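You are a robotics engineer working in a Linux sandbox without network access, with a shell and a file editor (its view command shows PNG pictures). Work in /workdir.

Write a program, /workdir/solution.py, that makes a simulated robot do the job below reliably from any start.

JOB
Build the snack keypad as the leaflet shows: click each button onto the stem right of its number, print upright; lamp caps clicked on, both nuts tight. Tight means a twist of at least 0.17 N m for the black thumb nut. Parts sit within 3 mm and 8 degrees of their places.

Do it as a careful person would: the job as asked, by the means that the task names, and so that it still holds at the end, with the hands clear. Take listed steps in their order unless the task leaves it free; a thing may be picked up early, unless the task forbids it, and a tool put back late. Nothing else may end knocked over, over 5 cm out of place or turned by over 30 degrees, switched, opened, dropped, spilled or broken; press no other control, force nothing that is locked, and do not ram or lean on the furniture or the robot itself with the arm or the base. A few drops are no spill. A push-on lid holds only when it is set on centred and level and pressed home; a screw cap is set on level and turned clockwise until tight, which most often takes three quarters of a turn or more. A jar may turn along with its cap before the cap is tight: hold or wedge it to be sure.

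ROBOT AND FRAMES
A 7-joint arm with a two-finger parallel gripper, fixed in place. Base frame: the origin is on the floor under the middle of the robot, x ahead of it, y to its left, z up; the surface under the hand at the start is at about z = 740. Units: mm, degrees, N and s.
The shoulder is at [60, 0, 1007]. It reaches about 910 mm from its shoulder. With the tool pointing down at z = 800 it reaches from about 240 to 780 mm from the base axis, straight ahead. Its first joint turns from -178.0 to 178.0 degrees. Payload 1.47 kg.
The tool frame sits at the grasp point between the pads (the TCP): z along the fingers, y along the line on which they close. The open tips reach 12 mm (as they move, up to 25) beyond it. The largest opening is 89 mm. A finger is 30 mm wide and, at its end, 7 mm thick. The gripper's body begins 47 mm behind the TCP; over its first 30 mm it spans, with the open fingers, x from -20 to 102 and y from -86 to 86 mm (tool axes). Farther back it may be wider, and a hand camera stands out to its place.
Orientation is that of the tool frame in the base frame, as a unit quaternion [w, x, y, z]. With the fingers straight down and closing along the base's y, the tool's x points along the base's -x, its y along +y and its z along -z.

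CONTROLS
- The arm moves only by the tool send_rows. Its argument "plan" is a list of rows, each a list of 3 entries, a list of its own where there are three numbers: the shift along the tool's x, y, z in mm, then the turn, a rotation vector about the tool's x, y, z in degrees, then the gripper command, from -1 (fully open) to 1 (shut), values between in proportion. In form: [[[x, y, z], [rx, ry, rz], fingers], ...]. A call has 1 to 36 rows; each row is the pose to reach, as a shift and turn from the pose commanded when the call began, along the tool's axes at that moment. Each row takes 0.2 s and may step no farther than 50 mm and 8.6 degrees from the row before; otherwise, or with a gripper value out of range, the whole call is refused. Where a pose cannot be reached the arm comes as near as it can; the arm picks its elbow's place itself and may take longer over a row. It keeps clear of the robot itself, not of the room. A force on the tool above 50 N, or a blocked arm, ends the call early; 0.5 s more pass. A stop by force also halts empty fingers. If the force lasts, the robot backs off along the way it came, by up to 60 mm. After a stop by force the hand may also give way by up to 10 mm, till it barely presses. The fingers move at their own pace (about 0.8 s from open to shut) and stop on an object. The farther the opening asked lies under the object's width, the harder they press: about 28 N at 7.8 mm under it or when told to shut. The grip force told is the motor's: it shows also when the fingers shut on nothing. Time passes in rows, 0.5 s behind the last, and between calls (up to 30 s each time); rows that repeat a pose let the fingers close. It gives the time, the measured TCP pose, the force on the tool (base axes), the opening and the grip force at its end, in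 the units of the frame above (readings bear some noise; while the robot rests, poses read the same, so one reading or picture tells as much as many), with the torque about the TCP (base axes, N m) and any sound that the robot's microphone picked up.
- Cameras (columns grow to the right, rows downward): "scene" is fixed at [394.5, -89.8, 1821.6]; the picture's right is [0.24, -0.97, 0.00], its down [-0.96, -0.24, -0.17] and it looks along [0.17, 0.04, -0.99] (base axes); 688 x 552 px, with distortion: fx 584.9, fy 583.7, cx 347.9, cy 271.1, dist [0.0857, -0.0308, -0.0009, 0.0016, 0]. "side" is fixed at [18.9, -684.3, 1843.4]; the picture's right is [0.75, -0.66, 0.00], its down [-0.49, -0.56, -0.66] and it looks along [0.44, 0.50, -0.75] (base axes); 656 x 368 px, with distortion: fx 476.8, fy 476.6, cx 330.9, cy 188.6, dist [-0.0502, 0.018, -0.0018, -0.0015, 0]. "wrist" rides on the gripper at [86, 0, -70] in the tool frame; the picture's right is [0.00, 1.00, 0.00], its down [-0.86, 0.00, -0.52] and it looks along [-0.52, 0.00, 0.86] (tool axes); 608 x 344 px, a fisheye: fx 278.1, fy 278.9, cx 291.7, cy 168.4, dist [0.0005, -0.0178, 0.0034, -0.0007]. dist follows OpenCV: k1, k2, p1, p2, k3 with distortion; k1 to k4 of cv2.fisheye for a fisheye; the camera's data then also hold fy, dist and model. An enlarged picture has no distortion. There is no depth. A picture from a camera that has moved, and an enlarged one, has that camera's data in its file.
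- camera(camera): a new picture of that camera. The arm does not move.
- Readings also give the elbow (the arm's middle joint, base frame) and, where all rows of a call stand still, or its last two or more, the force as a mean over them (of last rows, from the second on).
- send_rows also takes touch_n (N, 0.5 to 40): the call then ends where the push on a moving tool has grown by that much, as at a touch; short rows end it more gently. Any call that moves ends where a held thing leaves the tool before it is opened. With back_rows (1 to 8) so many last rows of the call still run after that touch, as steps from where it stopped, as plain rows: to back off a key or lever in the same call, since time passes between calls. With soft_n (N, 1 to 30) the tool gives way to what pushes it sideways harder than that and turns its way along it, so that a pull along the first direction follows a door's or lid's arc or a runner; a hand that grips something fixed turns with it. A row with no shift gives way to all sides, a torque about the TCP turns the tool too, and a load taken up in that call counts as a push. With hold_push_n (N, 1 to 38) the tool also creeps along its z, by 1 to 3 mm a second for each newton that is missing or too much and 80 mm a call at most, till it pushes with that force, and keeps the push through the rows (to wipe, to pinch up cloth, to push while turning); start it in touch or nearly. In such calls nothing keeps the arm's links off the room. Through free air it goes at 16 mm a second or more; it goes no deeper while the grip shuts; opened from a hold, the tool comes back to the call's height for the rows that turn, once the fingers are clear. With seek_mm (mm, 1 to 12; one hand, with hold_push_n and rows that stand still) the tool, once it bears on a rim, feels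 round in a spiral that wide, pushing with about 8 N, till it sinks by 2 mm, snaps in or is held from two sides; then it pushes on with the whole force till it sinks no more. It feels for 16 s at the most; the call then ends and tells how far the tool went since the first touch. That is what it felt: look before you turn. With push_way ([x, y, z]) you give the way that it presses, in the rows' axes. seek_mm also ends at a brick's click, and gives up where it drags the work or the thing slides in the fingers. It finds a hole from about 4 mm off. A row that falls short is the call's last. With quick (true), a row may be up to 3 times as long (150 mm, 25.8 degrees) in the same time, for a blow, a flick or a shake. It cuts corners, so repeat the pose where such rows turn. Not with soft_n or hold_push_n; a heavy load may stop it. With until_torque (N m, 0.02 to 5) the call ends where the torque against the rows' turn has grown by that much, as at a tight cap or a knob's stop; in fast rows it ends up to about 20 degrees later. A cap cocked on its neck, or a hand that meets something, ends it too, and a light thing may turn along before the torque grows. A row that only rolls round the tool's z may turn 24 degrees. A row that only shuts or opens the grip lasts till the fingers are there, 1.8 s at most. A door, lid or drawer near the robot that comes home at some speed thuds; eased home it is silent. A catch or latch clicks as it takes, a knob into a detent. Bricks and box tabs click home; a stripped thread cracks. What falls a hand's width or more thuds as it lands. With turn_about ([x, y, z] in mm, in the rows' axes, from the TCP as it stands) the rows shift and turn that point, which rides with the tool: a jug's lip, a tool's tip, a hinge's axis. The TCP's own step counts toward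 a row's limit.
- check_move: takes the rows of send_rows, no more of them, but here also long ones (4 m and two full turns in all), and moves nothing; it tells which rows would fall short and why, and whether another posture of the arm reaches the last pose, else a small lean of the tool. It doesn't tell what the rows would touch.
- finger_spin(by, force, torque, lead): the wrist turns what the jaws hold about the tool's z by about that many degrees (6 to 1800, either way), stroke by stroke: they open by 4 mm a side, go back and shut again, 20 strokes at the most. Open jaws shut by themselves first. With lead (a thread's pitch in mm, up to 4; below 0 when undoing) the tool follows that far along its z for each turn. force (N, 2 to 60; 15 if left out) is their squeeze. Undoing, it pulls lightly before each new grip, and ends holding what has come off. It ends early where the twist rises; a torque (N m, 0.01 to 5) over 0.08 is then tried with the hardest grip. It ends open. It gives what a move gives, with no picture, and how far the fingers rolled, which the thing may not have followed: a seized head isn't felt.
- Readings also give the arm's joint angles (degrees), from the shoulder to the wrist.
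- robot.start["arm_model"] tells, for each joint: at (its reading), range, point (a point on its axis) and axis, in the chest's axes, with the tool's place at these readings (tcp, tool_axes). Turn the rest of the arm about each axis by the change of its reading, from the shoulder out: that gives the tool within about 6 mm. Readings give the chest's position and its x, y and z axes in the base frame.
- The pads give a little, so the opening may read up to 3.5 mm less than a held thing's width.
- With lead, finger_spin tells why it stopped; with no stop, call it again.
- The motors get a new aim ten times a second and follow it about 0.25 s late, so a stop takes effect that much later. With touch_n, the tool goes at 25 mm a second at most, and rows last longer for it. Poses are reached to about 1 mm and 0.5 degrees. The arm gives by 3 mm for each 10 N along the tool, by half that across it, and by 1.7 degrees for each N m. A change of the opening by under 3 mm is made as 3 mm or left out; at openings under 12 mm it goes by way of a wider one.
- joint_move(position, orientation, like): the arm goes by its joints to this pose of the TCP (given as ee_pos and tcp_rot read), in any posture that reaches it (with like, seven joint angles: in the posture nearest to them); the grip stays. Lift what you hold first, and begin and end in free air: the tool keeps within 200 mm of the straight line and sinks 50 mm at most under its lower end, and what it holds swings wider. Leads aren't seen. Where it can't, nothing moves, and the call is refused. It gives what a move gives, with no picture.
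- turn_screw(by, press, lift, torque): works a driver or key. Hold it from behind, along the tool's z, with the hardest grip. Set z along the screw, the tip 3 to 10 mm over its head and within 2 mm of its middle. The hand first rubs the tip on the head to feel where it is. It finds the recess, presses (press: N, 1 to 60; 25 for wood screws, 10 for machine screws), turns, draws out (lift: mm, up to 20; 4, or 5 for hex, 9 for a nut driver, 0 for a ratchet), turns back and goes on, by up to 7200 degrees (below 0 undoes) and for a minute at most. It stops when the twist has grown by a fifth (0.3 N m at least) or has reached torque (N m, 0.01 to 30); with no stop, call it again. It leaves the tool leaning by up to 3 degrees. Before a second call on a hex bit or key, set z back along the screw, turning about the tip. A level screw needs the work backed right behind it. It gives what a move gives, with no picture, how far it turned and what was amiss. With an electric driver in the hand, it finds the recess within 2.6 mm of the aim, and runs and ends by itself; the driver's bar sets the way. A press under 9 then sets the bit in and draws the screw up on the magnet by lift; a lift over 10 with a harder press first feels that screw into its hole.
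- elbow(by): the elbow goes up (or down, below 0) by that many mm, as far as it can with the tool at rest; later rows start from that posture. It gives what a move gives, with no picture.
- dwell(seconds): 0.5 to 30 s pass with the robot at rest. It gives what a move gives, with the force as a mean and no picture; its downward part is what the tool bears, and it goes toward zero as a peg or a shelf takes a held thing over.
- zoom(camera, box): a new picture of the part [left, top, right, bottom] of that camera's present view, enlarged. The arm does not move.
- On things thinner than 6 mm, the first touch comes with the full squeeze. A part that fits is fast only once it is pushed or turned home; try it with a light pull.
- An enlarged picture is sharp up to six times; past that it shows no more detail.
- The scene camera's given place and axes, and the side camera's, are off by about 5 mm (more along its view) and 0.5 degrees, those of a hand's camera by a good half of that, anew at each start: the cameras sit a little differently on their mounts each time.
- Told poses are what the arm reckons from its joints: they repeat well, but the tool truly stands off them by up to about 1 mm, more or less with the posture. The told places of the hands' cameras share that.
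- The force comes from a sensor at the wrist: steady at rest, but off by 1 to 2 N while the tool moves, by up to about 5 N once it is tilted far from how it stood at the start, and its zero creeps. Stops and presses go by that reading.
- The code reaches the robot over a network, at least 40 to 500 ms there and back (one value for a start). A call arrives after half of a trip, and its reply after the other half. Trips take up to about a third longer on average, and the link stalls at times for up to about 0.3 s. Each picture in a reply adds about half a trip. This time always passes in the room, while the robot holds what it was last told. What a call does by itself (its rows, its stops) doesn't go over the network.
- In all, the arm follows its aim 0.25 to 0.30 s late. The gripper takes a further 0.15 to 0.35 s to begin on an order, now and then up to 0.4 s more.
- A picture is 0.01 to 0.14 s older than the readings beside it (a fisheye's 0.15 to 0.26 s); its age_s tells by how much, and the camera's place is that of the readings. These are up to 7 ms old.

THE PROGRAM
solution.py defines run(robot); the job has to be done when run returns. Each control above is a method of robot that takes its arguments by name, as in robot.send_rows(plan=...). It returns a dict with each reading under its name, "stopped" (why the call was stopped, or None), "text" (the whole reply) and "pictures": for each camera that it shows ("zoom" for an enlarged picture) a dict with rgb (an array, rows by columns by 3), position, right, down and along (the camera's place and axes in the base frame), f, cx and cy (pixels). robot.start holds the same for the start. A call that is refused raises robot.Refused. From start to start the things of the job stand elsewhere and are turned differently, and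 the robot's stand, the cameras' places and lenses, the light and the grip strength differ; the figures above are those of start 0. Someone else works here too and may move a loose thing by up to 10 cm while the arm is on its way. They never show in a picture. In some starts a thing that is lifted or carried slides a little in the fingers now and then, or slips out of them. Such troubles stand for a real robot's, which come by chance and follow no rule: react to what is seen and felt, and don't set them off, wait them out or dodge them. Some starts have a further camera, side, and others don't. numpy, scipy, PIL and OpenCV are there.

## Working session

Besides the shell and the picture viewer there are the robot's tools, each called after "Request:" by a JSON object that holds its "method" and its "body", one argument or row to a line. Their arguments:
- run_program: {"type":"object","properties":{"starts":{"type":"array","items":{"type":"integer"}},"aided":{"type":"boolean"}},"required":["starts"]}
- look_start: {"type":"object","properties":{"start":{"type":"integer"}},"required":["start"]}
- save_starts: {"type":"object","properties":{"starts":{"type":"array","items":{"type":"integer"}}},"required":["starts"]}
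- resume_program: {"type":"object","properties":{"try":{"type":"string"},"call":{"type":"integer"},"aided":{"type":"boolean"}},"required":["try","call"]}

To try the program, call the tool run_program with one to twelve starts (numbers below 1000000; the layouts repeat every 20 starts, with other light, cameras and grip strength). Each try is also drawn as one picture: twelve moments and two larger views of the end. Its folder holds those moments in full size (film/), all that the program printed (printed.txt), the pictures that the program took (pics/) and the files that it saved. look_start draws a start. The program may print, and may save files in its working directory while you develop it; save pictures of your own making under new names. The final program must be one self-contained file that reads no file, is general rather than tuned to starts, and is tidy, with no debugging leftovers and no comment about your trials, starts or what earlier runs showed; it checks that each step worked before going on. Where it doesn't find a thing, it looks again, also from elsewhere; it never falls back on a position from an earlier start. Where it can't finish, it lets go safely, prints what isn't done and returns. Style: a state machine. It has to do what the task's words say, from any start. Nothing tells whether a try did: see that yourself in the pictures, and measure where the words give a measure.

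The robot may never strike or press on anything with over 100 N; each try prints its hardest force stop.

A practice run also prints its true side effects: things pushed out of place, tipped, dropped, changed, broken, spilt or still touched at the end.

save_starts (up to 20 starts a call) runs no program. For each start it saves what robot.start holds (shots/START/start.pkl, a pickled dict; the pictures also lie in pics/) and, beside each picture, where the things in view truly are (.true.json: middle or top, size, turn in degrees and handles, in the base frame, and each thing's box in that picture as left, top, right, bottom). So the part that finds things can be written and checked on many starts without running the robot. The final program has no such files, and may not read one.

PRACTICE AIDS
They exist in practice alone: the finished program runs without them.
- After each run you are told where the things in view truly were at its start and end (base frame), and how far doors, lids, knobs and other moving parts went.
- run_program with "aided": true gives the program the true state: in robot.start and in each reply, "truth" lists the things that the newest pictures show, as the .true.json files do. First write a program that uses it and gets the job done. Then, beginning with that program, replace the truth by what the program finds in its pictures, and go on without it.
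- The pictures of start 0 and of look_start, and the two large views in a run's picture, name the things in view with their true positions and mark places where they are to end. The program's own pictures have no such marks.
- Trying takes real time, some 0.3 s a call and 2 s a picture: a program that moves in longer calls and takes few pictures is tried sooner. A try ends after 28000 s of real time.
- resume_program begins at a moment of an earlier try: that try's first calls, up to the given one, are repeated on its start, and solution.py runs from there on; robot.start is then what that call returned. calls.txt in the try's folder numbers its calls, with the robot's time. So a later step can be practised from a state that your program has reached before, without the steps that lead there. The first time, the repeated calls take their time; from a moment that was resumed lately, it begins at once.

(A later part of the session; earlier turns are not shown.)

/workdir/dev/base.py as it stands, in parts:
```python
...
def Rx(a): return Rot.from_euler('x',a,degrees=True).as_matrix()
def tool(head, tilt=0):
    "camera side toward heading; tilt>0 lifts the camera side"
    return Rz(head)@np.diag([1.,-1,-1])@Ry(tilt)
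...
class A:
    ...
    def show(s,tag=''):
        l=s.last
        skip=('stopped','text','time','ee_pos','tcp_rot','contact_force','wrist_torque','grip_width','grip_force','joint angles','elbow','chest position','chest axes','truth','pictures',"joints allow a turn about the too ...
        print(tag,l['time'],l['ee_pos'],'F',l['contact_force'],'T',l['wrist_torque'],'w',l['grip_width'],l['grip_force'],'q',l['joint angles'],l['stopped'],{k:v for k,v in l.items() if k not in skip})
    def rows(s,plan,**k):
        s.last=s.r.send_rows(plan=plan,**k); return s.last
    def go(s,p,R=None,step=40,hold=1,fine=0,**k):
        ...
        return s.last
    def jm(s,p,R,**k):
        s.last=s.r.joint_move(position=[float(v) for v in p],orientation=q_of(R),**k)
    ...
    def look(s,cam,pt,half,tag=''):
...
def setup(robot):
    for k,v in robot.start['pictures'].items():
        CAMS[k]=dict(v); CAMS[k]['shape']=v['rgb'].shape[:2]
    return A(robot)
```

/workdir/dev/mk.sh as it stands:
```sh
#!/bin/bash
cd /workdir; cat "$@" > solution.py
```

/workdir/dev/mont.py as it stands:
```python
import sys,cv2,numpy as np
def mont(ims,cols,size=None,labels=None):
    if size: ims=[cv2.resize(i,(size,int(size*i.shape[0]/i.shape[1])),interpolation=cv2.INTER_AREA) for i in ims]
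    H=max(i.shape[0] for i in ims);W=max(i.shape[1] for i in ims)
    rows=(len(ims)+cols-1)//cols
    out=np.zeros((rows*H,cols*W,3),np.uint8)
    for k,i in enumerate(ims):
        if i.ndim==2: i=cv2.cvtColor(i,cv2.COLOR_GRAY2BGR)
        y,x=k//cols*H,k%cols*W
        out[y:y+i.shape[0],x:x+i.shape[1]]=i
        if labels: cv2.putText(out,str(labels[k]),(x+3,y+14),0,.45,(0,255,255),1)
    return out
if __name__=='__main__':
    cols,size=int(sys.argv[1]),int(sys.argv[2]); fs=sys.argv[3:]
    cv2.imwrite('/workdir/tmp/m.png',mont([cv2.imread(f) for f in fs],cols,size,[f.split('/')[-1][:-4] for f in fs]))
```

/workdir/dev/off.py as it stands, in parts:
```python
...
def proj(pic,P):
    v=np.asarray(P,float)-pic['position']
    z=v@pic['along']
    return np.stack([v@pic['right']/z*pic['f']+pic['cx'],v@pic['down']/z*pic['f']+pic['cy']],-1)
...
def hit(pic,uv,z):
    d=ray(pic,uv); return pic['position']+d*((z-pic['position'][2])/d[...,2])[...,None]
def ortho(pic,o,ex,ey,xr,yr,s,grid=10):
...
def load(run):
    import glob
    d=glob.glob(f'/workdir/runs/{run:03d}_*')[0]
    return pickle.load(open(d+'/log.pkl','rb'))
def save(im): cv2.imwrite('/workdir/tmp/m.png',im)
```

View /workdir/tmp/m.png

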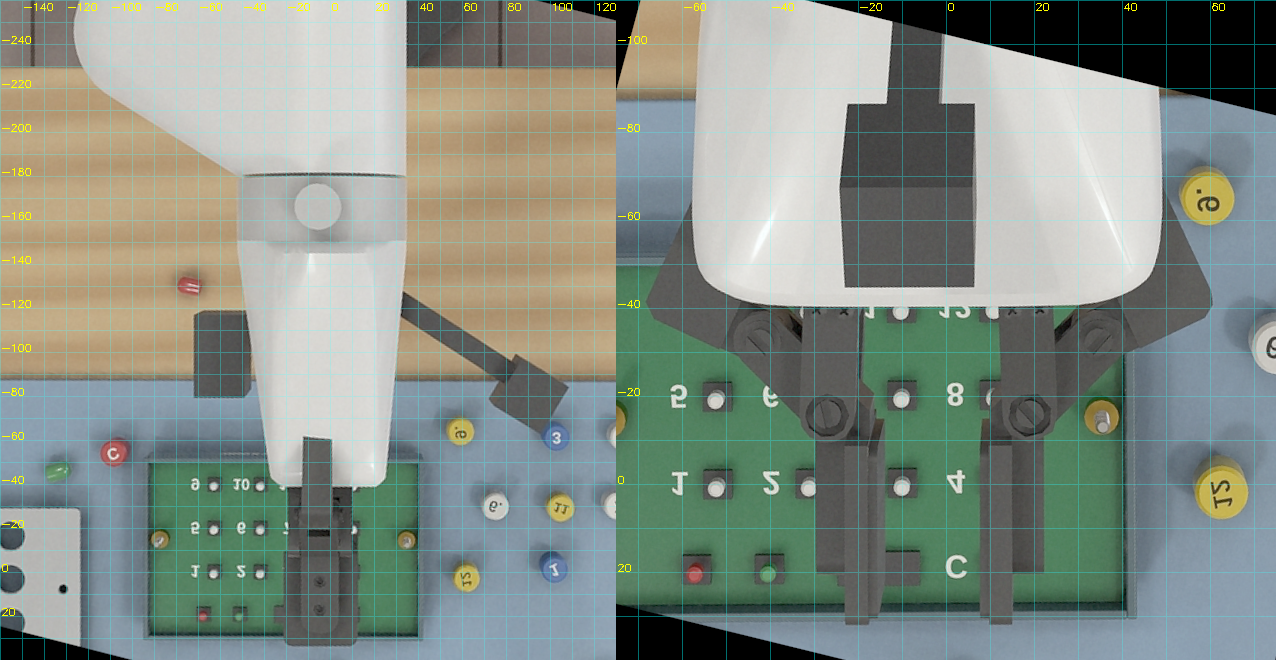

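View /workdir/runs/003_start0/pics/005_zoom.png

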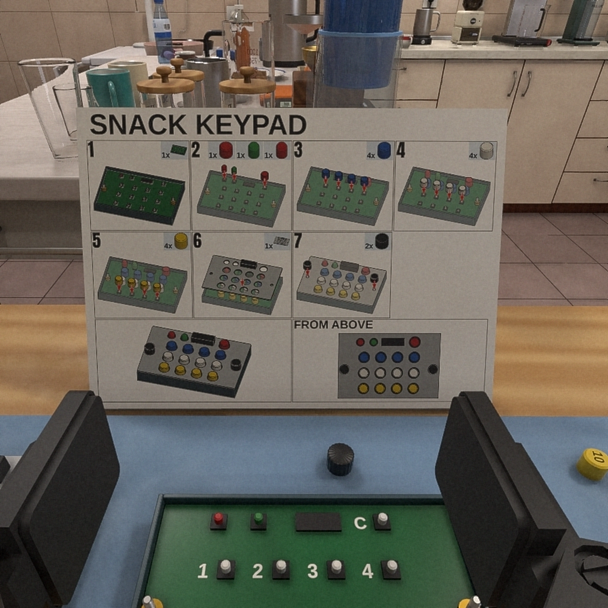

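```bash
cd /workdir; python3 -c "
import sys; sys.path.insert(0,'dev')
from off import *
import json
for i in range(20):
    s=pickle.load(open(f'shots/{i}/start.pkl','rb'))
    T=json.load(open(f'shots/{i}/pics/000_side.true.json'))['things']
    rs=sorted([round(np.hypot(t['centre'][0]-60,t['centre'][1])) for t in T if 'button' in t['name']])
    P=np.array([t['centre'] for t in T if 'plate' not in t['name']])
    D=np.linalg.norm(P[:,None,:2]-P[None,:,:2],axis=2)+np.eye(len(P))*999
    out=[]
    for c in ['scene','side']:
        p=s['pictures'][c]
        hsv=cv2.cvtColor(p['rgb'],cv2.COLOR_RGB2HSV)
        m=((hsv[...,0]>50)&(hsv[...,0]<80)&(hsv[...,1]>110)&(hsv[...,2]>30)).astype(np.uint8)
        n,lab,st,ce=cv2.connectedComponentsWithStats(m); k=1+np.argmax(st[1:,4])
        ys,xs=np.nonzero(lab==k); W=hit(p,np.c_[xs,ys],765)[:,:2].astype(np.float32)
        r=cv2.minAreaRect(W); out.append((np.round(r[0]),np.round(r[1]),round(r[2])))
    pl=[t['centre'] for t in T if 'plate' in t['name']]
    print(i,pl[0][:2],out[0],'far',rs[-3:],'near',rs[0],'mind',round(D.min()))
"
cat > dev/e2.py <<'EOF'
def run(robot):
    a=setup(robot)
    B=np.array([655,-50,765.])
    a.go([450,-300,1000],tool(90)); a.go([300,-450,1000],tool(0))
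    a.look('scene',B,130,'sboard'); a.look('side',B,130,'sideboard'); a.look('side',[655,215,760],130,'sideplate'); a.look('scene',[655,215,760],130,'splate')
    for h,d in ((0,[-20,0,150]),(90,[0,0,150]),(-90,[0,0,150])):
        a.go(B+d,tool(h),fine=1); a.show(); a.look('wrist',B,120,'board')
    a.go(B+[-130,0,70],tool(0,50),fine=1); a.show()
    a.look('wrist',B+[0,-100,10],40,'stud'); a.look('wrist',B+[-50,50,0],40,'stem'); a.look('wrist',B+[55,50,0],40,'led')
    a.go([480,215,830],tool(0,60),fine=1); a.show(); a.look('wrist',[655,215,760],120,'plate low')
    a.go([640,215,900],tool(0,10),fine=1); a.show(); a.look('wrist',[655,215,760],120,'plate top'); a.look('wrist',[710,215,775],40,'handle')
    for P,h,tag in (([441,209,747],166,'gcap'),([488,49,755],9,'rcap'),([449,-206,751],-91,'yel')):
        for hh in (h,h+180 if h<0 else h-180):
            hh=float(np.clip(hh,-160,160))
            a.go([*P[:2],900],tool(0)); a.go([*P[:2],830],tool(hh),fine=1); a.look('wrist',P,25,tag)
EOF
dev/mk.sh dev/base.py dev/e2.py
```

```text
0 [705.0, 265.0] (array([663., -15.]), array([225., 142.]), 90) far [667, 750, 772] near 532 mind 47
1 [755.0, 315.0] (array([718.,  51.]), array([163., 141.]), 89) far [710, 715, 762] near 538 mind 47
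2 [655.0, 265.0] (array([612.,   5.]), array([149., 140.]), 90) far [619, 645, 729] near 350 mind 37
3 [655.0, 115.0] (array([ 608., -138.]), array([140., 156.]), 1) far [720, 727, 801] near 427 mind 47
4 [655.0, 215.0] (array([620., -75.]), array([223., 143.]), 90) far [654, 669, 734] near 405 mind 32
5 [655.0, 215.0] (array([618., -61.]), array([217., 141.]), 90) far [654, 671, 722] near 348 mind 47
6 [705.0, 315.0] (array([656.,  34.]), array([192., 136.]), 85) far [684, 729, 766] near 493 mind 47
7 [655.0, 215.0] (array([609., -49.]), array([139., 199.]), 1) far [669, 695, 742] near 440 mind 47
8 [655.0, 365.0] (array([628., 122.]), array([118., 142.]), 89) far [632, 651, 657] near 453 mind 47
9 [655.0, 215.0] (array([611., -56.]), array([188., 141.]), 90) far [662, 669, 724] near 385 mind 41
10 [655.0, 215.0] (array([615., -80.]), array([218., 141.]), 90) far [654, 669, 720] near 394 mind 46
11 [705.0, 265.0] (array([667.,   3.]), array([187., 141.]), 90) far [667, 689, 747] near 400 mind 46
12 [655.0, 215.0] (array([614., -55.]), array([197., 137.]), 88) far [654, 669, 701] near 357 mind 44
13 [705.0, 315.0] (array([662.,  33.]), array([142., 221.]), 1) far [656, 669, 751] near 371 mind 44
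14 [655.0, 315.0] (array([598.,  -3.]), array([134., 167.]), 1) far [623, 680, 684] near 482 mind 43
15 [655.0, 315.0] (array([609.,  31.]), array([221., 139.]), 89) far [623, 678, 678] near 449 mind 47
16 [705.0, 265.0] (array([667., -31.]), array([138., 220.]), 1) far [684, 754, 786] near 497 mind 46
17 [705.0, 165.0] (array([694., -64.]), array([139., 116.]), 1) far [725, 738, 771] near 447 mind 47
18 [655.0, 315.0] (array([609.,  26.]), array([225., 142.]), 90) far [643, 703, 735] near 467 mind 47
19 [705.0, 315.0] (array([658.,  55.]), array([175., 139.]), 90) far [652, 723, 757] near 350 mind 51
```

Request:
{"method": "run_program", "body": {
  "starts": [7]
}}

```text
start 7: the program ran to its end; ended at 68 s after 51 calls; force stops 0; side effects: none; picture: runs/004_start7/film.png
truly, at the start (base frame, mm): face plate middle [655.0, 215.0, 772.0], turned -90.0 degrees; number button middle [648.0, -302.0, 757.0], turned 131.0 degrees; number button middle [632.0, -473.0, 757.0], turned 48.0 degrees; number button middle [454.0, -292.0, 751.0], turned 72.0 degrees; number button middle [358.0, -363.0, 749.0], turned -119.0 degrees; number button middle [519.0, -351.0, 757.0], turned -99.0 degrees; number button middle [577.0, -245.0, 757.0], turned -75.0 degrees; number button middle [576.0, -346.0, 757.0], turned -99.0 degrees; number button middle [611.0, -423.0, 757.0], turned -64.0 degrees; number button middle [449.0, -206.0, 751.0], turned -91.0 degrees; number button middle [630.0, -351.0, 757.0], turned -93.0 degrees; number button middle [578.0, -299.0, 757.0], turned -75.0 degrees; number button middle [684.0, -216.0, 757.0], turned -18.0 degrees; cancel button middle [490.0, 106.0, 757.0], turned -68.0 degrees; red lamp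 cap middle [488.0, 49.0, 755.0], turned 9.0 degrees; green lamp cap middle [441.0, 209.0, 747.0], turned 166.0 degrees
truly, at the end (base frame, mm): face plate middle [655.0, 215.0, 772.0], turned -90.0 degrees; number button middle [648.0, -302.0, 757.0], turned 131.0 degrees; number button middle [632.0, -473.0, 757.0], turned 48.0 degrees; number button middle [454.0, -292.0, 751.0], turned 72.0 degrees; number button middle [358.0, -363.0, 749.0], turned -119.0 degrees; number button middle [519.0, -351.0, 757.0], turned -99.0 degrees; number button middle [577.0, -245.0, 757.0], turned -75.0 degrees; number button middle [576.0, -346.0, 757.0], turned -99.0 degrees; number button middle [611.0, -423.0, 757.0], turned -64.0 degrees; number button middle [449.0, -206.0, 751.0], turned -91.0 degrees; number button middle [630.0, -351.0, 757.0], turned -93.0 degrees; number button middle [578.0, -299.0, 757.0], turned -75.0 degrees; number button middle [684.0, -216.0, 757.0], turned -18.0 degrees; cancel button middle [490.0, 106.0, 757.0], turned -68.0 degrees; red lamp cap middle [488.0, 49.0, 755.0], turned 9.0 degrees; green lamp cap middle [441.0, 209.0, 747.0], turned 166.0 degrees
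 7.8 [448.6, -301.2, 1003.3] F [0.2, -0.2, 0.2] T [0.03, 0.02, 0.0] w 88.8 0.0 q [9.6, 97.4, -135.0, 100.3, 90.2, 135.2, 175.4] None {'out of reach, approached as far as the arm can': 'row 1 (row 1: joint 7 at its end (1 is at the shoulder); short by 25.0 mm and 7.0 degrees)'}
 9.6 [450.5, -297.8, 1000.2] F [-0.3, -0.1, 0.0] T [0.01, -0.04, -0.01] w 88.8 0.0 q [8.6, 99.1, -136.5, 100.3, 91.9, 137.2, 175.4] None {'out of reach, approached as far as the arm can': 'row 1 (row 1: joint 7 at its end (1 is at the shoulder); short by 35.0 mm and 1.0 degrees)'}
 16.0 [655.4, -50.1, 914.7] F [-0.2, -0.4, -0.2] T [0.06, -0.03, -0.01] w 88.8 0.1 q [34.3, 100.9, -127.7, 83.9, 107.9, 125.4, 49.8] None {}
 20.6 [526.0, -50.3, 834.7] F [0.0, -0.1, -0.2] T [0.06, -0.07, 0.02] w 88.8 0.1 q [93.0, 97.6, -82.8, 156.1, 145.5, 72.8, -68.7] None {}
 25.0 [490.3, 151.1, 830.5] F [0.3, -0.2, -0.1] T [0.07, -0.05, 0.02] w 88.8 0.0 q [116.6, 54.9, -76.0, 143.4, 171.2, 15.2, -104.6] None {'out of reach, approached as far as the arm can': "row 1 (row 1: the arm would meet the robot's body; short by 32.0 mm and 1.0 degrees)"}
 30.0 [630.9, 212.0, 896.7] F [-0.1, -0.2, 0.1] T [0.06, -0.02, 0.01] w 88.8 0.0 q [18.6, 66.0, 21.9, 26.0, 154.0, -78.3, -151.5] None {'out of reach, approached as far as the arm can': 'row 1 (row 1: the arm is stretched; short by 10.0 mm and 3.0 degrees)'}
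```

```bash
cd /workdir; python3 - <<'EOF'
import re
s=open('dev/base.py').read()
s=s.replace('''    def jm(s''','''    def travel(s,p,head,tilt=0,fine=0):
        "cylindrical interpolation, heading unwrapped by joint 7"
        def coords(p): return np.array([np.degrees(np.arctan2(p[1],p[0]-60)),np.hypot(p[0]-60,p[1]),p[2]])
        p0,R0=s.p,s.R
        c0,c1=coords(p0),coords(p)
        h0,t0,r0=Rot.from_matrix(R0@np.diag([1.,-1,-1])).as_euler('ZYX',degrees=True); t0=-t0
        wrap=lambda a:(a+180)%360-180
        j7=s.last['joint angles'][6]
        rel0=wrap(c0[0]-h0)
        if abs(rel0)>120 and rel0*j7<0: rel0-=360*np.sign(rel0)
        rel1=wrap(c1[0]-head)
        n=int(max(np.linalg.norm(np.array(p)-p0)*1.2/45,(abs((c1[0]-rel1)-(c0[0]-rel0))+abs(tilt-t0))/8))+1
        poses=[]
        for i in range(1,n+1):
            t=i/n; c=c0+(c1-c0)*t; rel=rel0+(rel1-rel0)*t
            poses.append((np.array([60+c[1]*np.cos(np.radians(c[0])),c[1]*np.sin(np.radians(c[0])),c[2]]),tool(c[0]-rel,t0+(tilt-t0)*t)@Rx(r0*(1-t))))
        for k in range(0,n,20):
            pb,Rb=(p0,R0) if k==0 else poses[k-1]
            s.rows([[list(Rb.T@(q-pb)),list(Rot.from_matrix(Rb.T@Rq).as_rotvec(degrees=True)),s.g] for q,Rq in poses[k:k+20]])
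        for i in range(fine): s.go(p,tool(head,tilt))
    def jm(s''')
open('dev/base.py','w').write(s)
EOF
cat > dev/e2.py <<'EOF'
def run(robot):
    a=setup(robot)
    B=np.array([610,-52,765.])
    a.travel([250,-450,1000],-60); a.show()
    a.look('scene',B,130,'sboard'); a.look('side',B,130,'sideboard'); a.look('side',[655,215,760],130,'sideplate'); a.look('scene',[655,215,760],130,'splate')
    for h,d in ((0,[-20,0,150]),(90,[0,0,150]),(-90,[0,0,150])):
        a.travel(B+d,h,fine=1); a.show(); a.look('wrist',B,120,'board')
    a.travel(B+[-90,0,70],0,50,fine=1); a.show()
    a.look('wrist',B+[0,-100,10],40,'stud'); a.look('wrist',B+[-50,50,0],40,'stem'); a.look('wrist',B+[55,50,0],40,'led')
    a.travel([500,215,830],0,60,fine=1); a.show(); a.look('wrist',[655,215,760],120,'plate low')
    a.travel([640,215,900],0,10,fine=1); a.show(); a.look('wrist',[655,215,760],120,'plate top'); a.look('wrist',[710,215,775],40,'handle')
    for P,h,tag in (([441,209,747],166,'gcap'),([488,49,755],9,'rcap'),([449,-206,751],-91,'yel')):
        for hh in (h,h+180):
            a.travel([*P[:2],840],hh,fine=1); a.show(); a.look('wrist',P,25,tag)
EOF
dev/mk.sh dev/base.py dev/e2.py
```

```text
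(no output)
```

Request:
{"method": "run_program", "body": {
  "starts": [7]
}}

```text
start 7: the program ran to its end; ended at 69 s after 49 calls; force stops 0; side effects: none; picture: runs/005_start7/film.png
truly, at the start (base frame, mm): face plate middle [655.0, 215.0, 772.0], turned -90.0 degrees; number button middle [648.0, -302.0, 757.0], turned 131.0 degrees; number button middle [632.0, -473.0, 757.0], turned 48.0 degrees; number button middle [454.0, -292.0, 751.0], turned 72.0 degrees; number button middle [358.0, -363.0, 749.0], turned -119.0 degrees; number button middle [519.0, -351.0, 757.0], turned -99.0 degrees; number button middle [577.0, -245.0, 757.0], turned -75.0 degrees; number button middle [576.0, -346.0, 757.0], turned -99.0 degrees; number button middle [611.0, -423.0, 757.0], turned -64.0 degrees; number button middle [449.0, -206.0, 751.0], turned -91.0 degrees; number button middle [630.0, -351.0, 757.0], turned -93.0 degrees; number button middle [578.0, -299.0, 757.0], turned -75.0 degrees; number button middle [684.0, -216.0, 757.0], turned -18.0 degrees; cancel button middle [490.0, 106.0, 757.0], turned -68.0 degrees; red lamp cap middle [488.0, 49.0, 755.0], turned 9.0 degrees; green lamp cap middle [441.0, 209.0, 747.0], turned 166.0 degrees
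truly, at the end (base frame, mm): face plate middle [655.0, 215.0, 772.0], turned -90.0 degrees; number button middle [648.0, -302.0, 757.0], turned 131.0 degrees; number button middle [632.0, -473.0, 757.0], turned 48.0 degrees; number button middle [454.0, -292.0, 751.0], turned 72.0 degrees; number button middle [358.0, -363.0, 749.0], turned -119.0 degrees; number button middle [519.0, -351.0, 757.0], turned -99.0 degrees; number button middle [577.0, -245.0, 757.0], turned -75.0 degrees; number button middle [576.0, -346.0, 757.0], turned -99.0 degrees; number button middle [611.0, -423.0, 757.0], turned -64.0 degrees; number button middle [449.0, -206.0, 751.0], turned -91.0 degrees; number button middle [630.0, -351.0, 757.0], turned -93.0 degrees; number button middle [578.0, -299.0, 757.0], turned -75.0 degrees; number button middle [684.0, -216.0, 757.0], turned -18.0 degrees; cancel button middle [490.0, 106.0, 757.0], turned -68.0 degrees; red lamp cap middle [488.0, 49.0, 755.0], turned 9.0 degrees; green lamp cap middle [441.0, 209.0, 747.0], turned 166.0 degrees
 3.6 [249.6, -449.8, 1000.0] F [0.3, -0.1, 0.0] T [0.02, 0.04, 0.01] w 88.8 0.1 q [-51.3, 2.7, -16.2, 108.4, 0.8, 69.2, -8.0] None {}
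 8.8 [589.4, -52.1, 914.1] F [0.0, -0.1, -0.1] T [0.02, 0.01, 0.0] w 88.8 0.1 q [-19.0, 15.0, 14.5, 107.6, -4.2, 57.9, -2.5] None {}
 13.0 [610.0, -52.0, 914.2] F [0.0, -0.4, 0.2] T [0.06, 0.0, 0.0] w 88.8 0.1 q [-26.8, 20.0, 24.4, 102.0, -9.5, 60.1, -88.6] None {}
 20.0 [609.8, -52.7, 915.3] F [0.1, -0.1, 0.0] T [0.03, 0.01, -0.01] w 88.8 0.1 q [-7.5, 18.3, 2.3, 102.2, -0.8, 59.5, 85.4] None {}
 26.5 [519.7, -52.7, 834.5] F [0.1, -0.1, -0.1] T [0.06, -0.05, 0.02] w 88.8 0.1 q [35.1, 27.9, -53.8, 157.9, -32.0, -55.0, 28.3] None {}
 30.5 [500.6, 214.3, 830.5] F [0.2, 0.0, -0.2] T [0.06, -0.08, 0.01] w 88.8 0.3 q [89.3, 39.9, -41.6, 151.0, 38.5, -43.6, 25.1] None {}
 33.7 [639.7, 215.4, 899.8] F [0.3, -0.3, -0.1] T [0.07, 0.04, 0.0] w 88.8 0.0 q [61.9, 35.6, -50.3, 95.9, 30.2, 53.1, 2.9] None {}
 41.0 [441.3, 208.1, 840.1] F [0.1, -0.2, 0.0] T [0.03, 0.01, 0.0] w 88.8 0.0 q [51.9, 4.9, -23.5, 134.7, 3.4, 40.8, -140.1] None {}
 48.0 [441.7, 208.9, 839.8] F [0.0, -0.2, 0.1] T [0.04, 0.0, -0.01] w 88.8 0.0 q [64.5, 5.8, -35.8, 134.3, 4.8, 41.0, 38.7] None {}
 50.8 [488.6, 49.2, 839.8] F [-0.1, -0.3, -0.2] T [0.05, -0.01, 0.0] w 88.8 0.0 q [48.1, 5.5, -41.5, 135.2, 5.0, 40.8, -6.3] None {}
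 57.8 [488.6, 48.7, 839.9] F [0.1, -0.2, 0.0] T [0.04, 0.0, -0.01] w 88.8 0.1 q [73.7, 10.9, -67.5, 134.7, 14.9, 42.3, 166.6] None {}
 61.9 [448.9, -206.4, 840.1] F [-0.2, -0.5, 0.0] T [0.08, -0.03, -0.01] w 88.8 0.1 q [30.2, 10.3, -58.3, 133.2, 12.7, 41.9, 54.0] None {}
 68.9 [449.1, -206.0, 839.7] F [0.1, 0.0, 0.3] T [0.01, 0.02, -0.01] w 88.8 0.0 q [6.7, 6.8, -34.7, 133.2, 6.1, 41.5, -121.5] None {}
```

```bash
cd /workdir; python3 -c "
import sys; sys.path.insert(0,'dev')
from off import *
L=load(5)
g=lambda im:(255*(im[...,::-1]/255.)**.7).astype(np.uint8)
print([l['tag'] for l in L])
I=[7,8,9,10,11,12]
cv2.imwrite('tmp/m.png',mont([g(L[i]['pic']['rgb']) for i in I],3,500,[L[i]['tag'] for i in I]))
I=[13,14,15,16,17,18]
cv2.imwrite('tmp/m2.png',mont([g(L[i]['pic']['rgb']) for i in I],3,400,[L[i]['tag'] for i in I]))
"
```

```text
['sboard', 'sideboard', 'sideplate', 'splate', 'board', 'board', 'board', 'stud', 'stem', 'led', 'plate low', 'plate top', 'handle', 'gcap', 'gcap', 'rcap', 'rcap', 'yel', 'yel']
```

View /workdir/tmp/m.png

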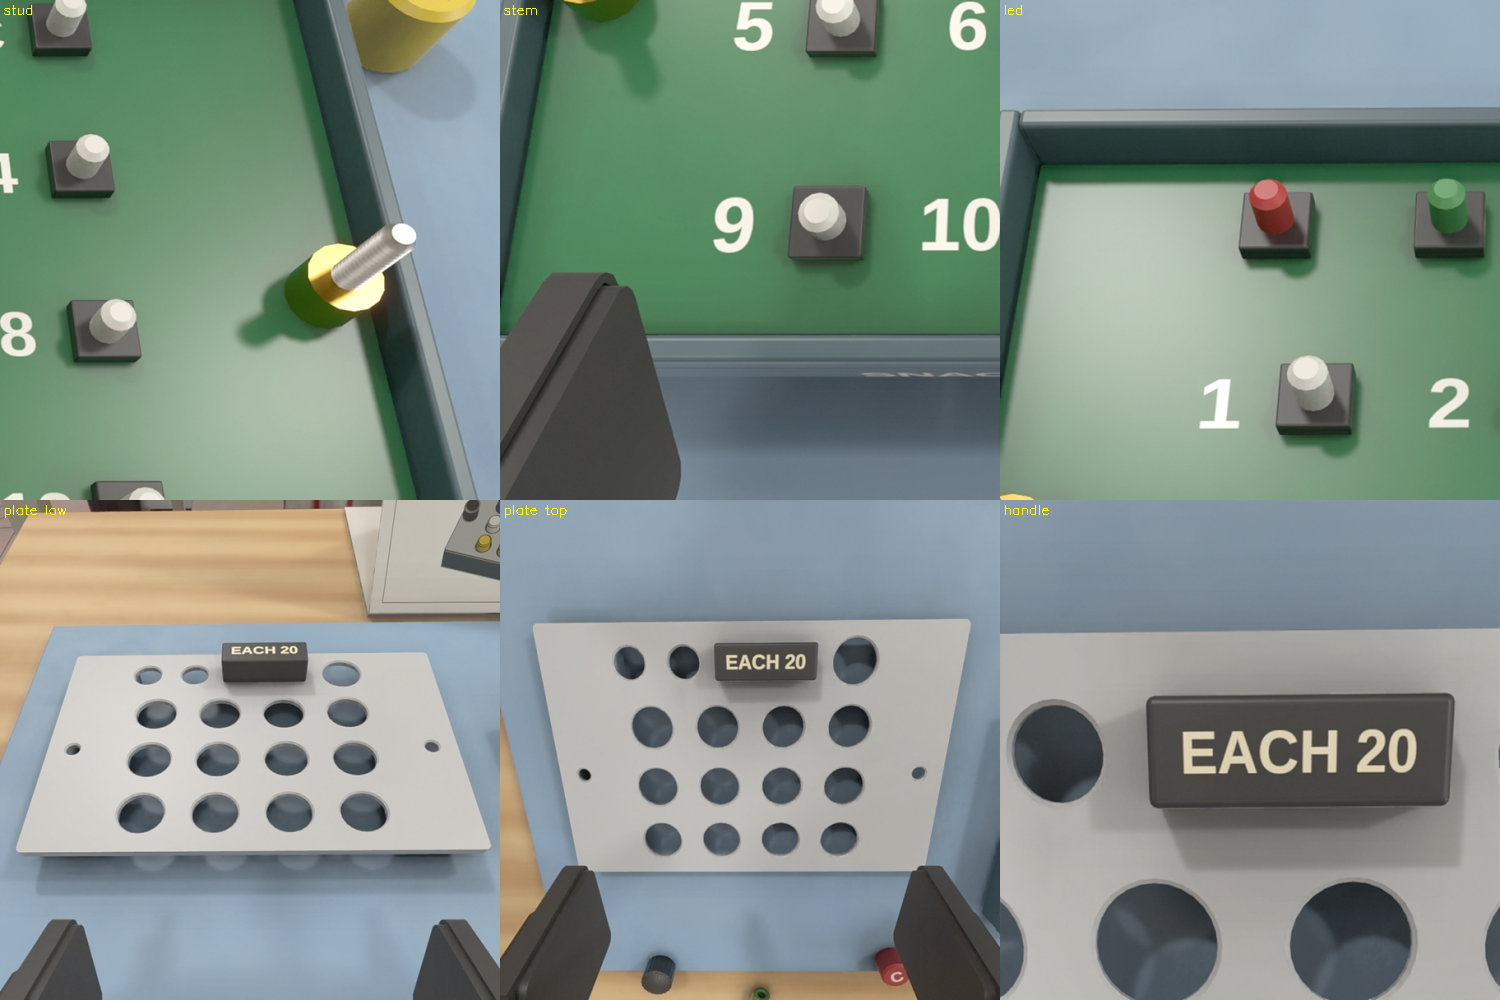

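View /workdir/tmp/m2.png

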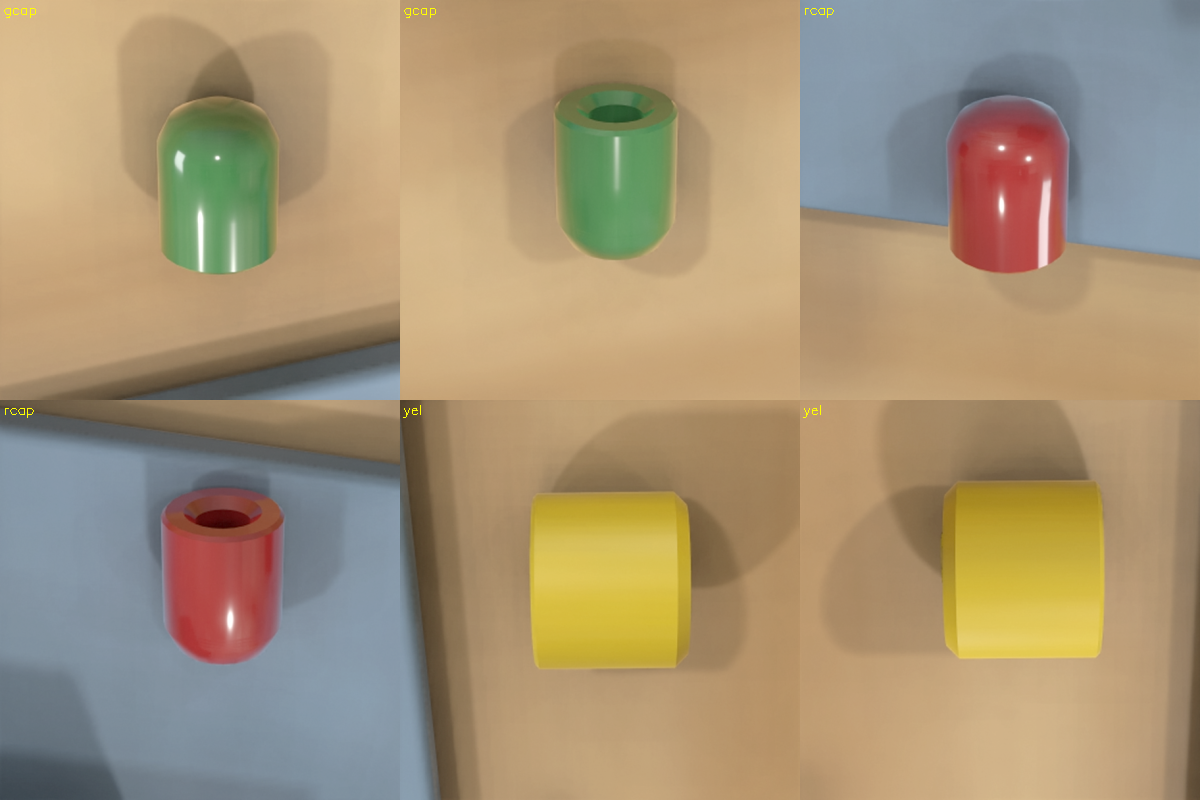

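```bash
cd /workdir; python3 -c "
import sys; sys.path.insert(0,'dev')
from off import *
L=load(5)
g=lambda im:(255*(im/255.)**.7).astype(np.uint8)
ex=np.array([0,-1.,0]); ey=np.array([-1.,0,0])
ims=[g(ortho(L[i]['pic'],np.array([610,-52,763.]),ex,ey,(-125,125),(-85,85),3)) for i in (0,4,5,6)]
save(mont(ims,2))
"
```

```text
(no output)
```

View /workdir/tmp/m.png

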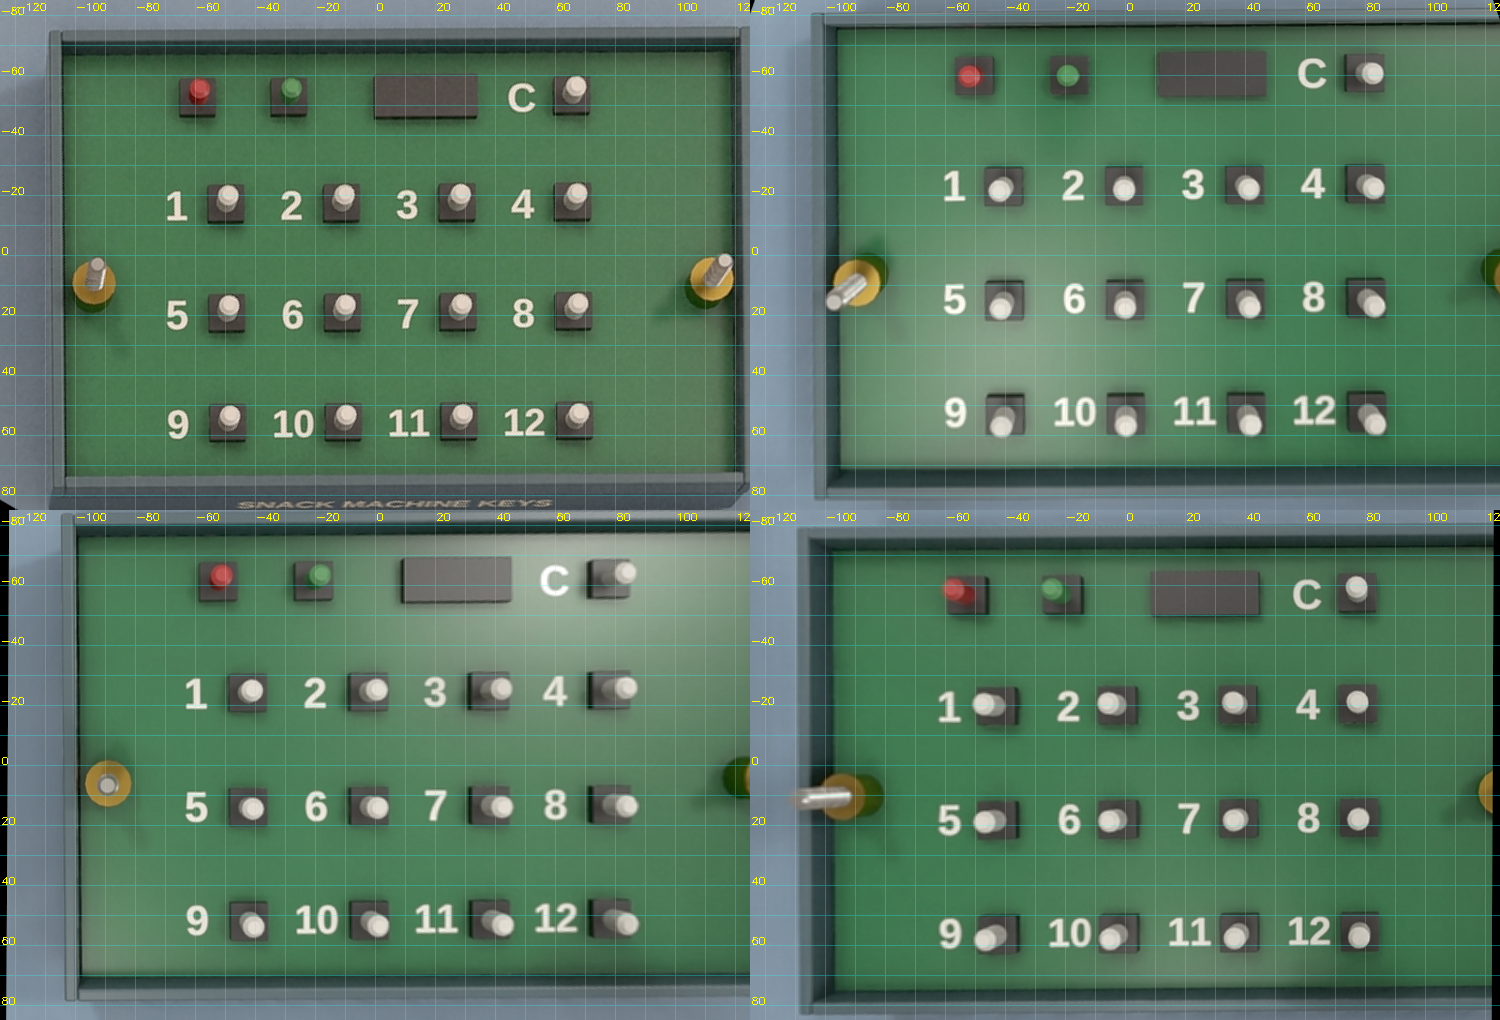

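```bash
cd /workdir; cat > dev/ba1.py <<'EOF'
import sys; sys.path.insert(0,'dev')
from off import *
from scipy.spatial.transform import Rotation as Rot
from scipy.optimize import least_squares
L=load(5)
ex=np.array([0,-1.,0]); ey=np.array([-1.,0,0]); O=np.array([610,-62,773.])
# rough label places in (right, down) about O
lab={}
for i in range(12): lab[str(i+1)]=(-57-16.5+38*(i%4)+9,-21+37*(i//4))
lab['C']=(57-16.5+9,-57)
obs=[]
for i in (4,5,6,7,8,9):
    pic=L[i]['pic']; s=8
    im=ortho(pic,O,ex,ey,(-125,125),(-85,85),s,grid=0).astype(np.float32)
    g=im.min(2); valid=cv2.erode((im.max(2)>0).astype(np.uint8),np.ones((9,9)))
    th=g-cv2.morphologyEx(cv2.GaussianBlur(g,(0,0),2),cv2.MORPH_OPEN,cv2.getStructuringElement(cv2.MORPH_ELLIPSE,(27,27)))
    m=(th>45).astype(np.uint8)
    n,l,st,ce=cv2.connectedComponentsWithStats(m)
    ce=ce/s+[-125,-85]
    for k,c in lab.items():
        ks=[j for j in range(1,n) if np.hypot(*(ce[j]-c))<8 and st[j,3]>8.5*s and st[j,3]<12*s and st[j,4]>12*s*s]
        if len(ks)!=len(k): continue
        mm=np.isin(l,ks); md=cv2.dilate(mm.astype(np.uint8),np.ones((7,7)))>0
        if not valid[md].all(): continue
        lev=np.percentile(th[mm],80); w=np.clip(th/lev,0,1)*md; w=np.clip((w-.2)/.6,0,1)
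        ys,xs=np.mgrid[:g.shape[0],:g.shape[1]]
        cc=np.array([(w*xs).sum(),(w*ys).sum()])/w.sum()/s+[-125,-85]
        obs.append((i,k,proj(pic,O+cc[0]*ex+cc[1]*ey)))
print([(i,sum(o[0]==i for o in obs)) for i in (4,5,6,7,8,9)])
keys=list(lab)
def fix(l,he):
    pic=dict(l['pic']); R=l['R']; dR=R@Rot.from_rotvec(he[3:],degrees=True).as_matrix()@R.T
    pic['position']=pic['position']+R@he[:3]
    for k in ('right','down','along'): pic[k]=dR@pic[k]
    return pic
def res(x):
    he=x[:6]; z=x[6]; P=x[7:].reshape(-1,2)
    r=[]
    for i,k,uv in obs:
        pic=fix(L[i],he); r+=list((hit(pic,uv,z)[:2]-P[keys.index(k)]))
    return np.r_[r,he[:3]/30,he[3:]/3]
x0=np.r_[np.zeros(6),773,np.array([(O+c[0]*ex+c[1]*ey)[:2] for c in lab.values()]).ravel()]
s=least_squares(res,x0); print(s.x[:7]); r=s.fun[:-6].reshape(-1,2)
for i in (4,5,6,7,8,9): print(i,np.mean([q for q,o in zip(r,obs) if o[0]==i],0),np.std([q for q,o in zip(r,obs) if o[0]==i],0))
P=s.x[7:].reshape(-1,2); print(dict(zip(keys,P.round(2).tolist())))
pickle.dump([fix(l,s.x[:6]) if l['cam']=='wrist' else l['pic'] for l in L],open('tmp/fixed5.pkl','wb'))
for l in L[4:10]:
    R=l['R']; p=l['pic']; print(R.T@(p['position']-l['p']),R.T@p['along'],R.T@p['right'],p['f'])
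EOF
python3 dev/ba1.py
```

```text
[(4, 13), (5, 10), (6, 13), (7, 0), (8, 1), (9, 2)]
[ -4.13  -0.41   0.94   0.42  -0.04   0.03 771.74]
4 [-0.02  0.  ] [0.07 0.06]
5 [ 0.06 -0.03] [0.04 0.05]
6 [-0.02 -0.04] [0.06 0.05]
7 nan nan
8 [-0.    0.22] [0. 0.]
9 [-0.04  0.29] [0.09 0.03]
{'1': [630.16, 4.88], '2': [630.94, -33.34], '3': [631.26, -71.84], '4': [631.28, -109.93], '5': [594.63, 4.54], '6': [594.77, -33.63], '7': [596.17, -71.83], '8': [595.44, -109.94], '9': [558.63, 4.28], '10': [558.54, -34.44], '11': [558.49, -71.98], '12': [559.17, -110.47], 'C': [666.71, -108.91]}
[ 87.14  -0.26 -70.43] [-0.52 -0.    0.86] [0. 1. 0.] 446.0
[ 86.21   0.79 -70.62] [-0.52  0.    0.86] [ 0.  1. -0.] 462.2
[ 86.    -1.09 -70.2 ] [-0.52 -0.    0.86] [0. 1. 0.] 465.6
[ 87.16  -0.3  -69.73] [-0.52 -0.    0.86] [0. 1. 0.] 1164.2
[ 87.24  -0.3  -69.8 ] [-0.52 -0.    0.86] [0. 1. 0.] 1267.6
[ 87.3   -0.4  -69.72] [-0.52 -0.    0.86] [0. 1. 0.] 1453.2
numpy/_core/fromnumeric.py:3860: RuntimeWarning: Mean of empty slice.
  return _methods._mean(a, axis=axis, dtype=dtype,
numpy/_core/_methods.py:144: RuntimeWarning: invalid value encountered in scalar divide
  ret = ret.dtype.type(ret / rcount)
numpy/_core/_methods.py:222: RuntimeWarning: Degrees of freedom <= 0 for slice
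  ret = _var(a, axis=axis, dtype=dtype, out=out, ddof=ddof,
numpy/_core/_methods.py:180: RuntimeWarning: invalid value encountered in divide
  arrmean = um.true_divide(arrmean, div, out=arrmean,
numpy/_core/_methods.py:214: RuntimeWarning: invalid value encountered in scalar divide
  ret = ret.dtype.type(ret / rcount)
```

```bash
cd /workdir; python3 -c "
import sys; sys.path.insert(0,'dev')
from off import *
from scipy.spatial.transform import Rotation as Rot
def R_of(q): return Rot.from_quat([q[1],q[2],q[3],q[0]]).as_matrix()
M=np.array([[0,1,0],[-.856,0,-.517],[-.517,0,.856]])
for r in (3,5):
  for l in load(r):
    if l['cam']!='wrist': continue
    p=l['pic']; C=np.array([p['right'],p['down'],p['along']])
    print(l['tag'],l['p'],p['position']-l['p']-l['R']@[86,0,-70], Rot.from_matrix((C.T@M)@l['R'].T).as_rotvec(degrees=True))
for i in range(0,20,2):
    s=pickle.load(open(f'shots/{i}/start.pkl','rb')); p=s['pictures']['wrist']; R=R_of(s['tcp_rot']); C=np.array([p['right'],p['down'],p['along']])
    print(i,p['position']-s['ee_pos']-R@[86,0,-70],Rot.from_matrix((C.T@M)@R.T).as_rotvec(degrees=True),np.array(s['arm_model']['tcp'])+s['chest position']-s['ee_pos'], p['cx'],p['cy'])
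"

```

```text
leaf [599.1  -0.1 999.7] [-0.53  0.54  0.61] [ 0.04  0.05 -0.13]
fingers22 [ 550.8  -70.  1248.7] [-0.19  0.27  0.91] [ 0.03  0.06 -0.13]
fingers0 [ 550.5  -70.5 1248.9] [-0.46  0.22  0.52] [ 0.01  0.01 -0.04]
board [589.4 -52.1 914.1] [1.14 0.25 0.43] [ 0.02 -0.04  0.03]
board [610.  -52.  914.2] [0.79 0.2  0.62] [ 0.03 -0.08  0.09]
board [609.8 -52.7 915.3] [ 1.09 -0.    0.2 ] [ 0.08 -0.08  0.11]
stud [519.7 -52.7 834.5] [0.95 0.3  0.72] [ 0.1  -0.03  0.16]
stem [519.7 -52.7 834.5] [0.95 0.3  0.82] [ 0.1  -0.04  0.16]
led [519.7 -52.7 834.5] [1.05 0.4  0.82] [ 0.1  -0.04  0.17]
plate low [500.6 214.3 830.5] [0.92 0.19 0.77] [ 0.14 -0.07  0.05]
plate top [639.7 215.4 899.8] [ 0.97 -0.12  0.3 ] [ 0.09 -0.08 -0.06]
handle [639.7 215.4 899.8] [ 1.07 -0.22  0.4 ] [ 0.09 -0.09 -0.07]
gcap [441.3 208.1 840.1] [0.35 0.22 0.37] [ 0.06 -0.11  0.06]
gcap [441.7 208.9 839.8] [1.1  0.36 0.49] [ 0.1  -0.04  0.05]
rcap [488.6  49.2 839.8] [1.13 0.17 0.04] [ 0.07 -0.07  0.07]
rcap [488.6  48.7 839.9] [ 0.21 -0.06  0.44] [ 0.12 -0.07  0.06]
yel [ 448.9 -206.4  840.1] [ 0.4  -0.11  0.39] [ 0.13 -0.05 -0.02]
yel [ 449.1 -206.   839.7] [0.54 0.51 0.66] [ 0.13 -0.02  0.04]
0 [-0.8   0.33 -0.1 ] [ 0.01 -0.   -0.01] [ 0.  -0.1 -0.3] 291.7 168.4
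2 [ 0.6 -0.2  0.5] [-0.03  0.    0.03] [ 0.1 -0.1  0. ] 291.7 168.4
4 [0.36 0.46 0.43] [ 0.13 -0.04 -0.  ] [ 0.2 -0.2 -0.3] 291.7 168.4
6 [-0.8   0.56  0.5 ] [ 0.14  0.   -0.05] [0.  0.  0.2] 291.7 168.4
8 [ 0.1  -0.66  0.4 ] [ 0.04 -0.11 -0.02] [0.  0.2 0.1] 291.7 168.4
10 [ 0.1 -0.7  0.7] [-0.    0.02 -0.06] [ 0.  -0.3  0.1] 291.7 168.4
12 [ 0.54 -0.24  0.37] [-0.04 -0.01  0.  ] [0.1 0.  0. ] 291.7 168.4
14 [-0.62  0.55  0.25] [ 0.    0.02 -0.02] [-0.1  0.  -0.1] 291.7 168.4
16 [-0.8 -0.4  0.6] [ 0.04  0.03 -0.08] [0. 0. 0.] 291.7 168.4
18 [0.4 0.5 0.6] [-0.08  0.01  0.07] [0.1 0.  0.1] 291.7 168.4
```

```bash
cd /workdir; cat > dev/ov1.py <<'EOF'
import sys; sys.path.insert(0,'dev')
from off import *
F=pickle.load(open('tmp/fixed5.pkl','rb'))
yaw=np.radians(-0.3)
O=np.array([float(a) for a in sys.argv[1:4]])
Rb=np.array([[np.cos(yaw),-np.sin(yaw),0],[np.sin(yaw),np.cos(yaw),0],[0,0,1]])
def circ(c,r,n=40):
    t=np.linspace(0,2*np.pi,n); return np.c_[c[0]+r*np.cos(t),c[1]+r*np.sin(t),np.full(n,c[2])]
def sq(c,a,b): return np.array([[c[0]+a*i,c[1]+b*j,c[2]] for i,j in ((1,1),(1,-1),(-1,-1),(-1,1),(1,1))])
curves=[]
st=[(18-36*(i//4),57-38*(i%4)) for i in range(12)]+[(54,-57),(54,66),(54,36)]
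for x,y in st: curves+=[circ((x,y,13),2),circ((x,y,11),3.3),sq((x,y,4),6,6),sq((x,y,0),6,6)]
for y in (101.5,-101.5): curves+=[circ((-9,y,10),7),circ((-9,y,28),2)]
curves+=[sq((0,0,10),75,115),sq((0,0,10),71,111),sq((0,0,0),71,111)]
ims=[]
for i,sc in ((7,1),(8,1),(9,1),(4,2),(5,2),(6,2)):
    p=F[i]; im=(255*(p['rgb'][...,::-1]/255.)**.7).astype(np.uint8).copy()
    im=cv2.resize(im,None,fx=sc,fy=sc,interpolation=cv2.INTER_CUBIC)
    for c in curves:
        W=c@Rb.T+O
        if ((W-p['position'])@p['along']).min()<10: continue
        uv=(proj(p,W)+.5)*sc-.5; cv2.polylines(im,[np.round(uv*16).astype(np.int32)],False,(255,0,255),1,cv2.LINE_AA,4)
    if sc==2: im=im[250:858,100:708] if i==4 else im[100:708,300:908]
    ims.append(im)
save(mont(ims,3,520))
EOF
python3 dev/ov1.py 613.2 -68.8 771.7
```

```text
(no output)
```

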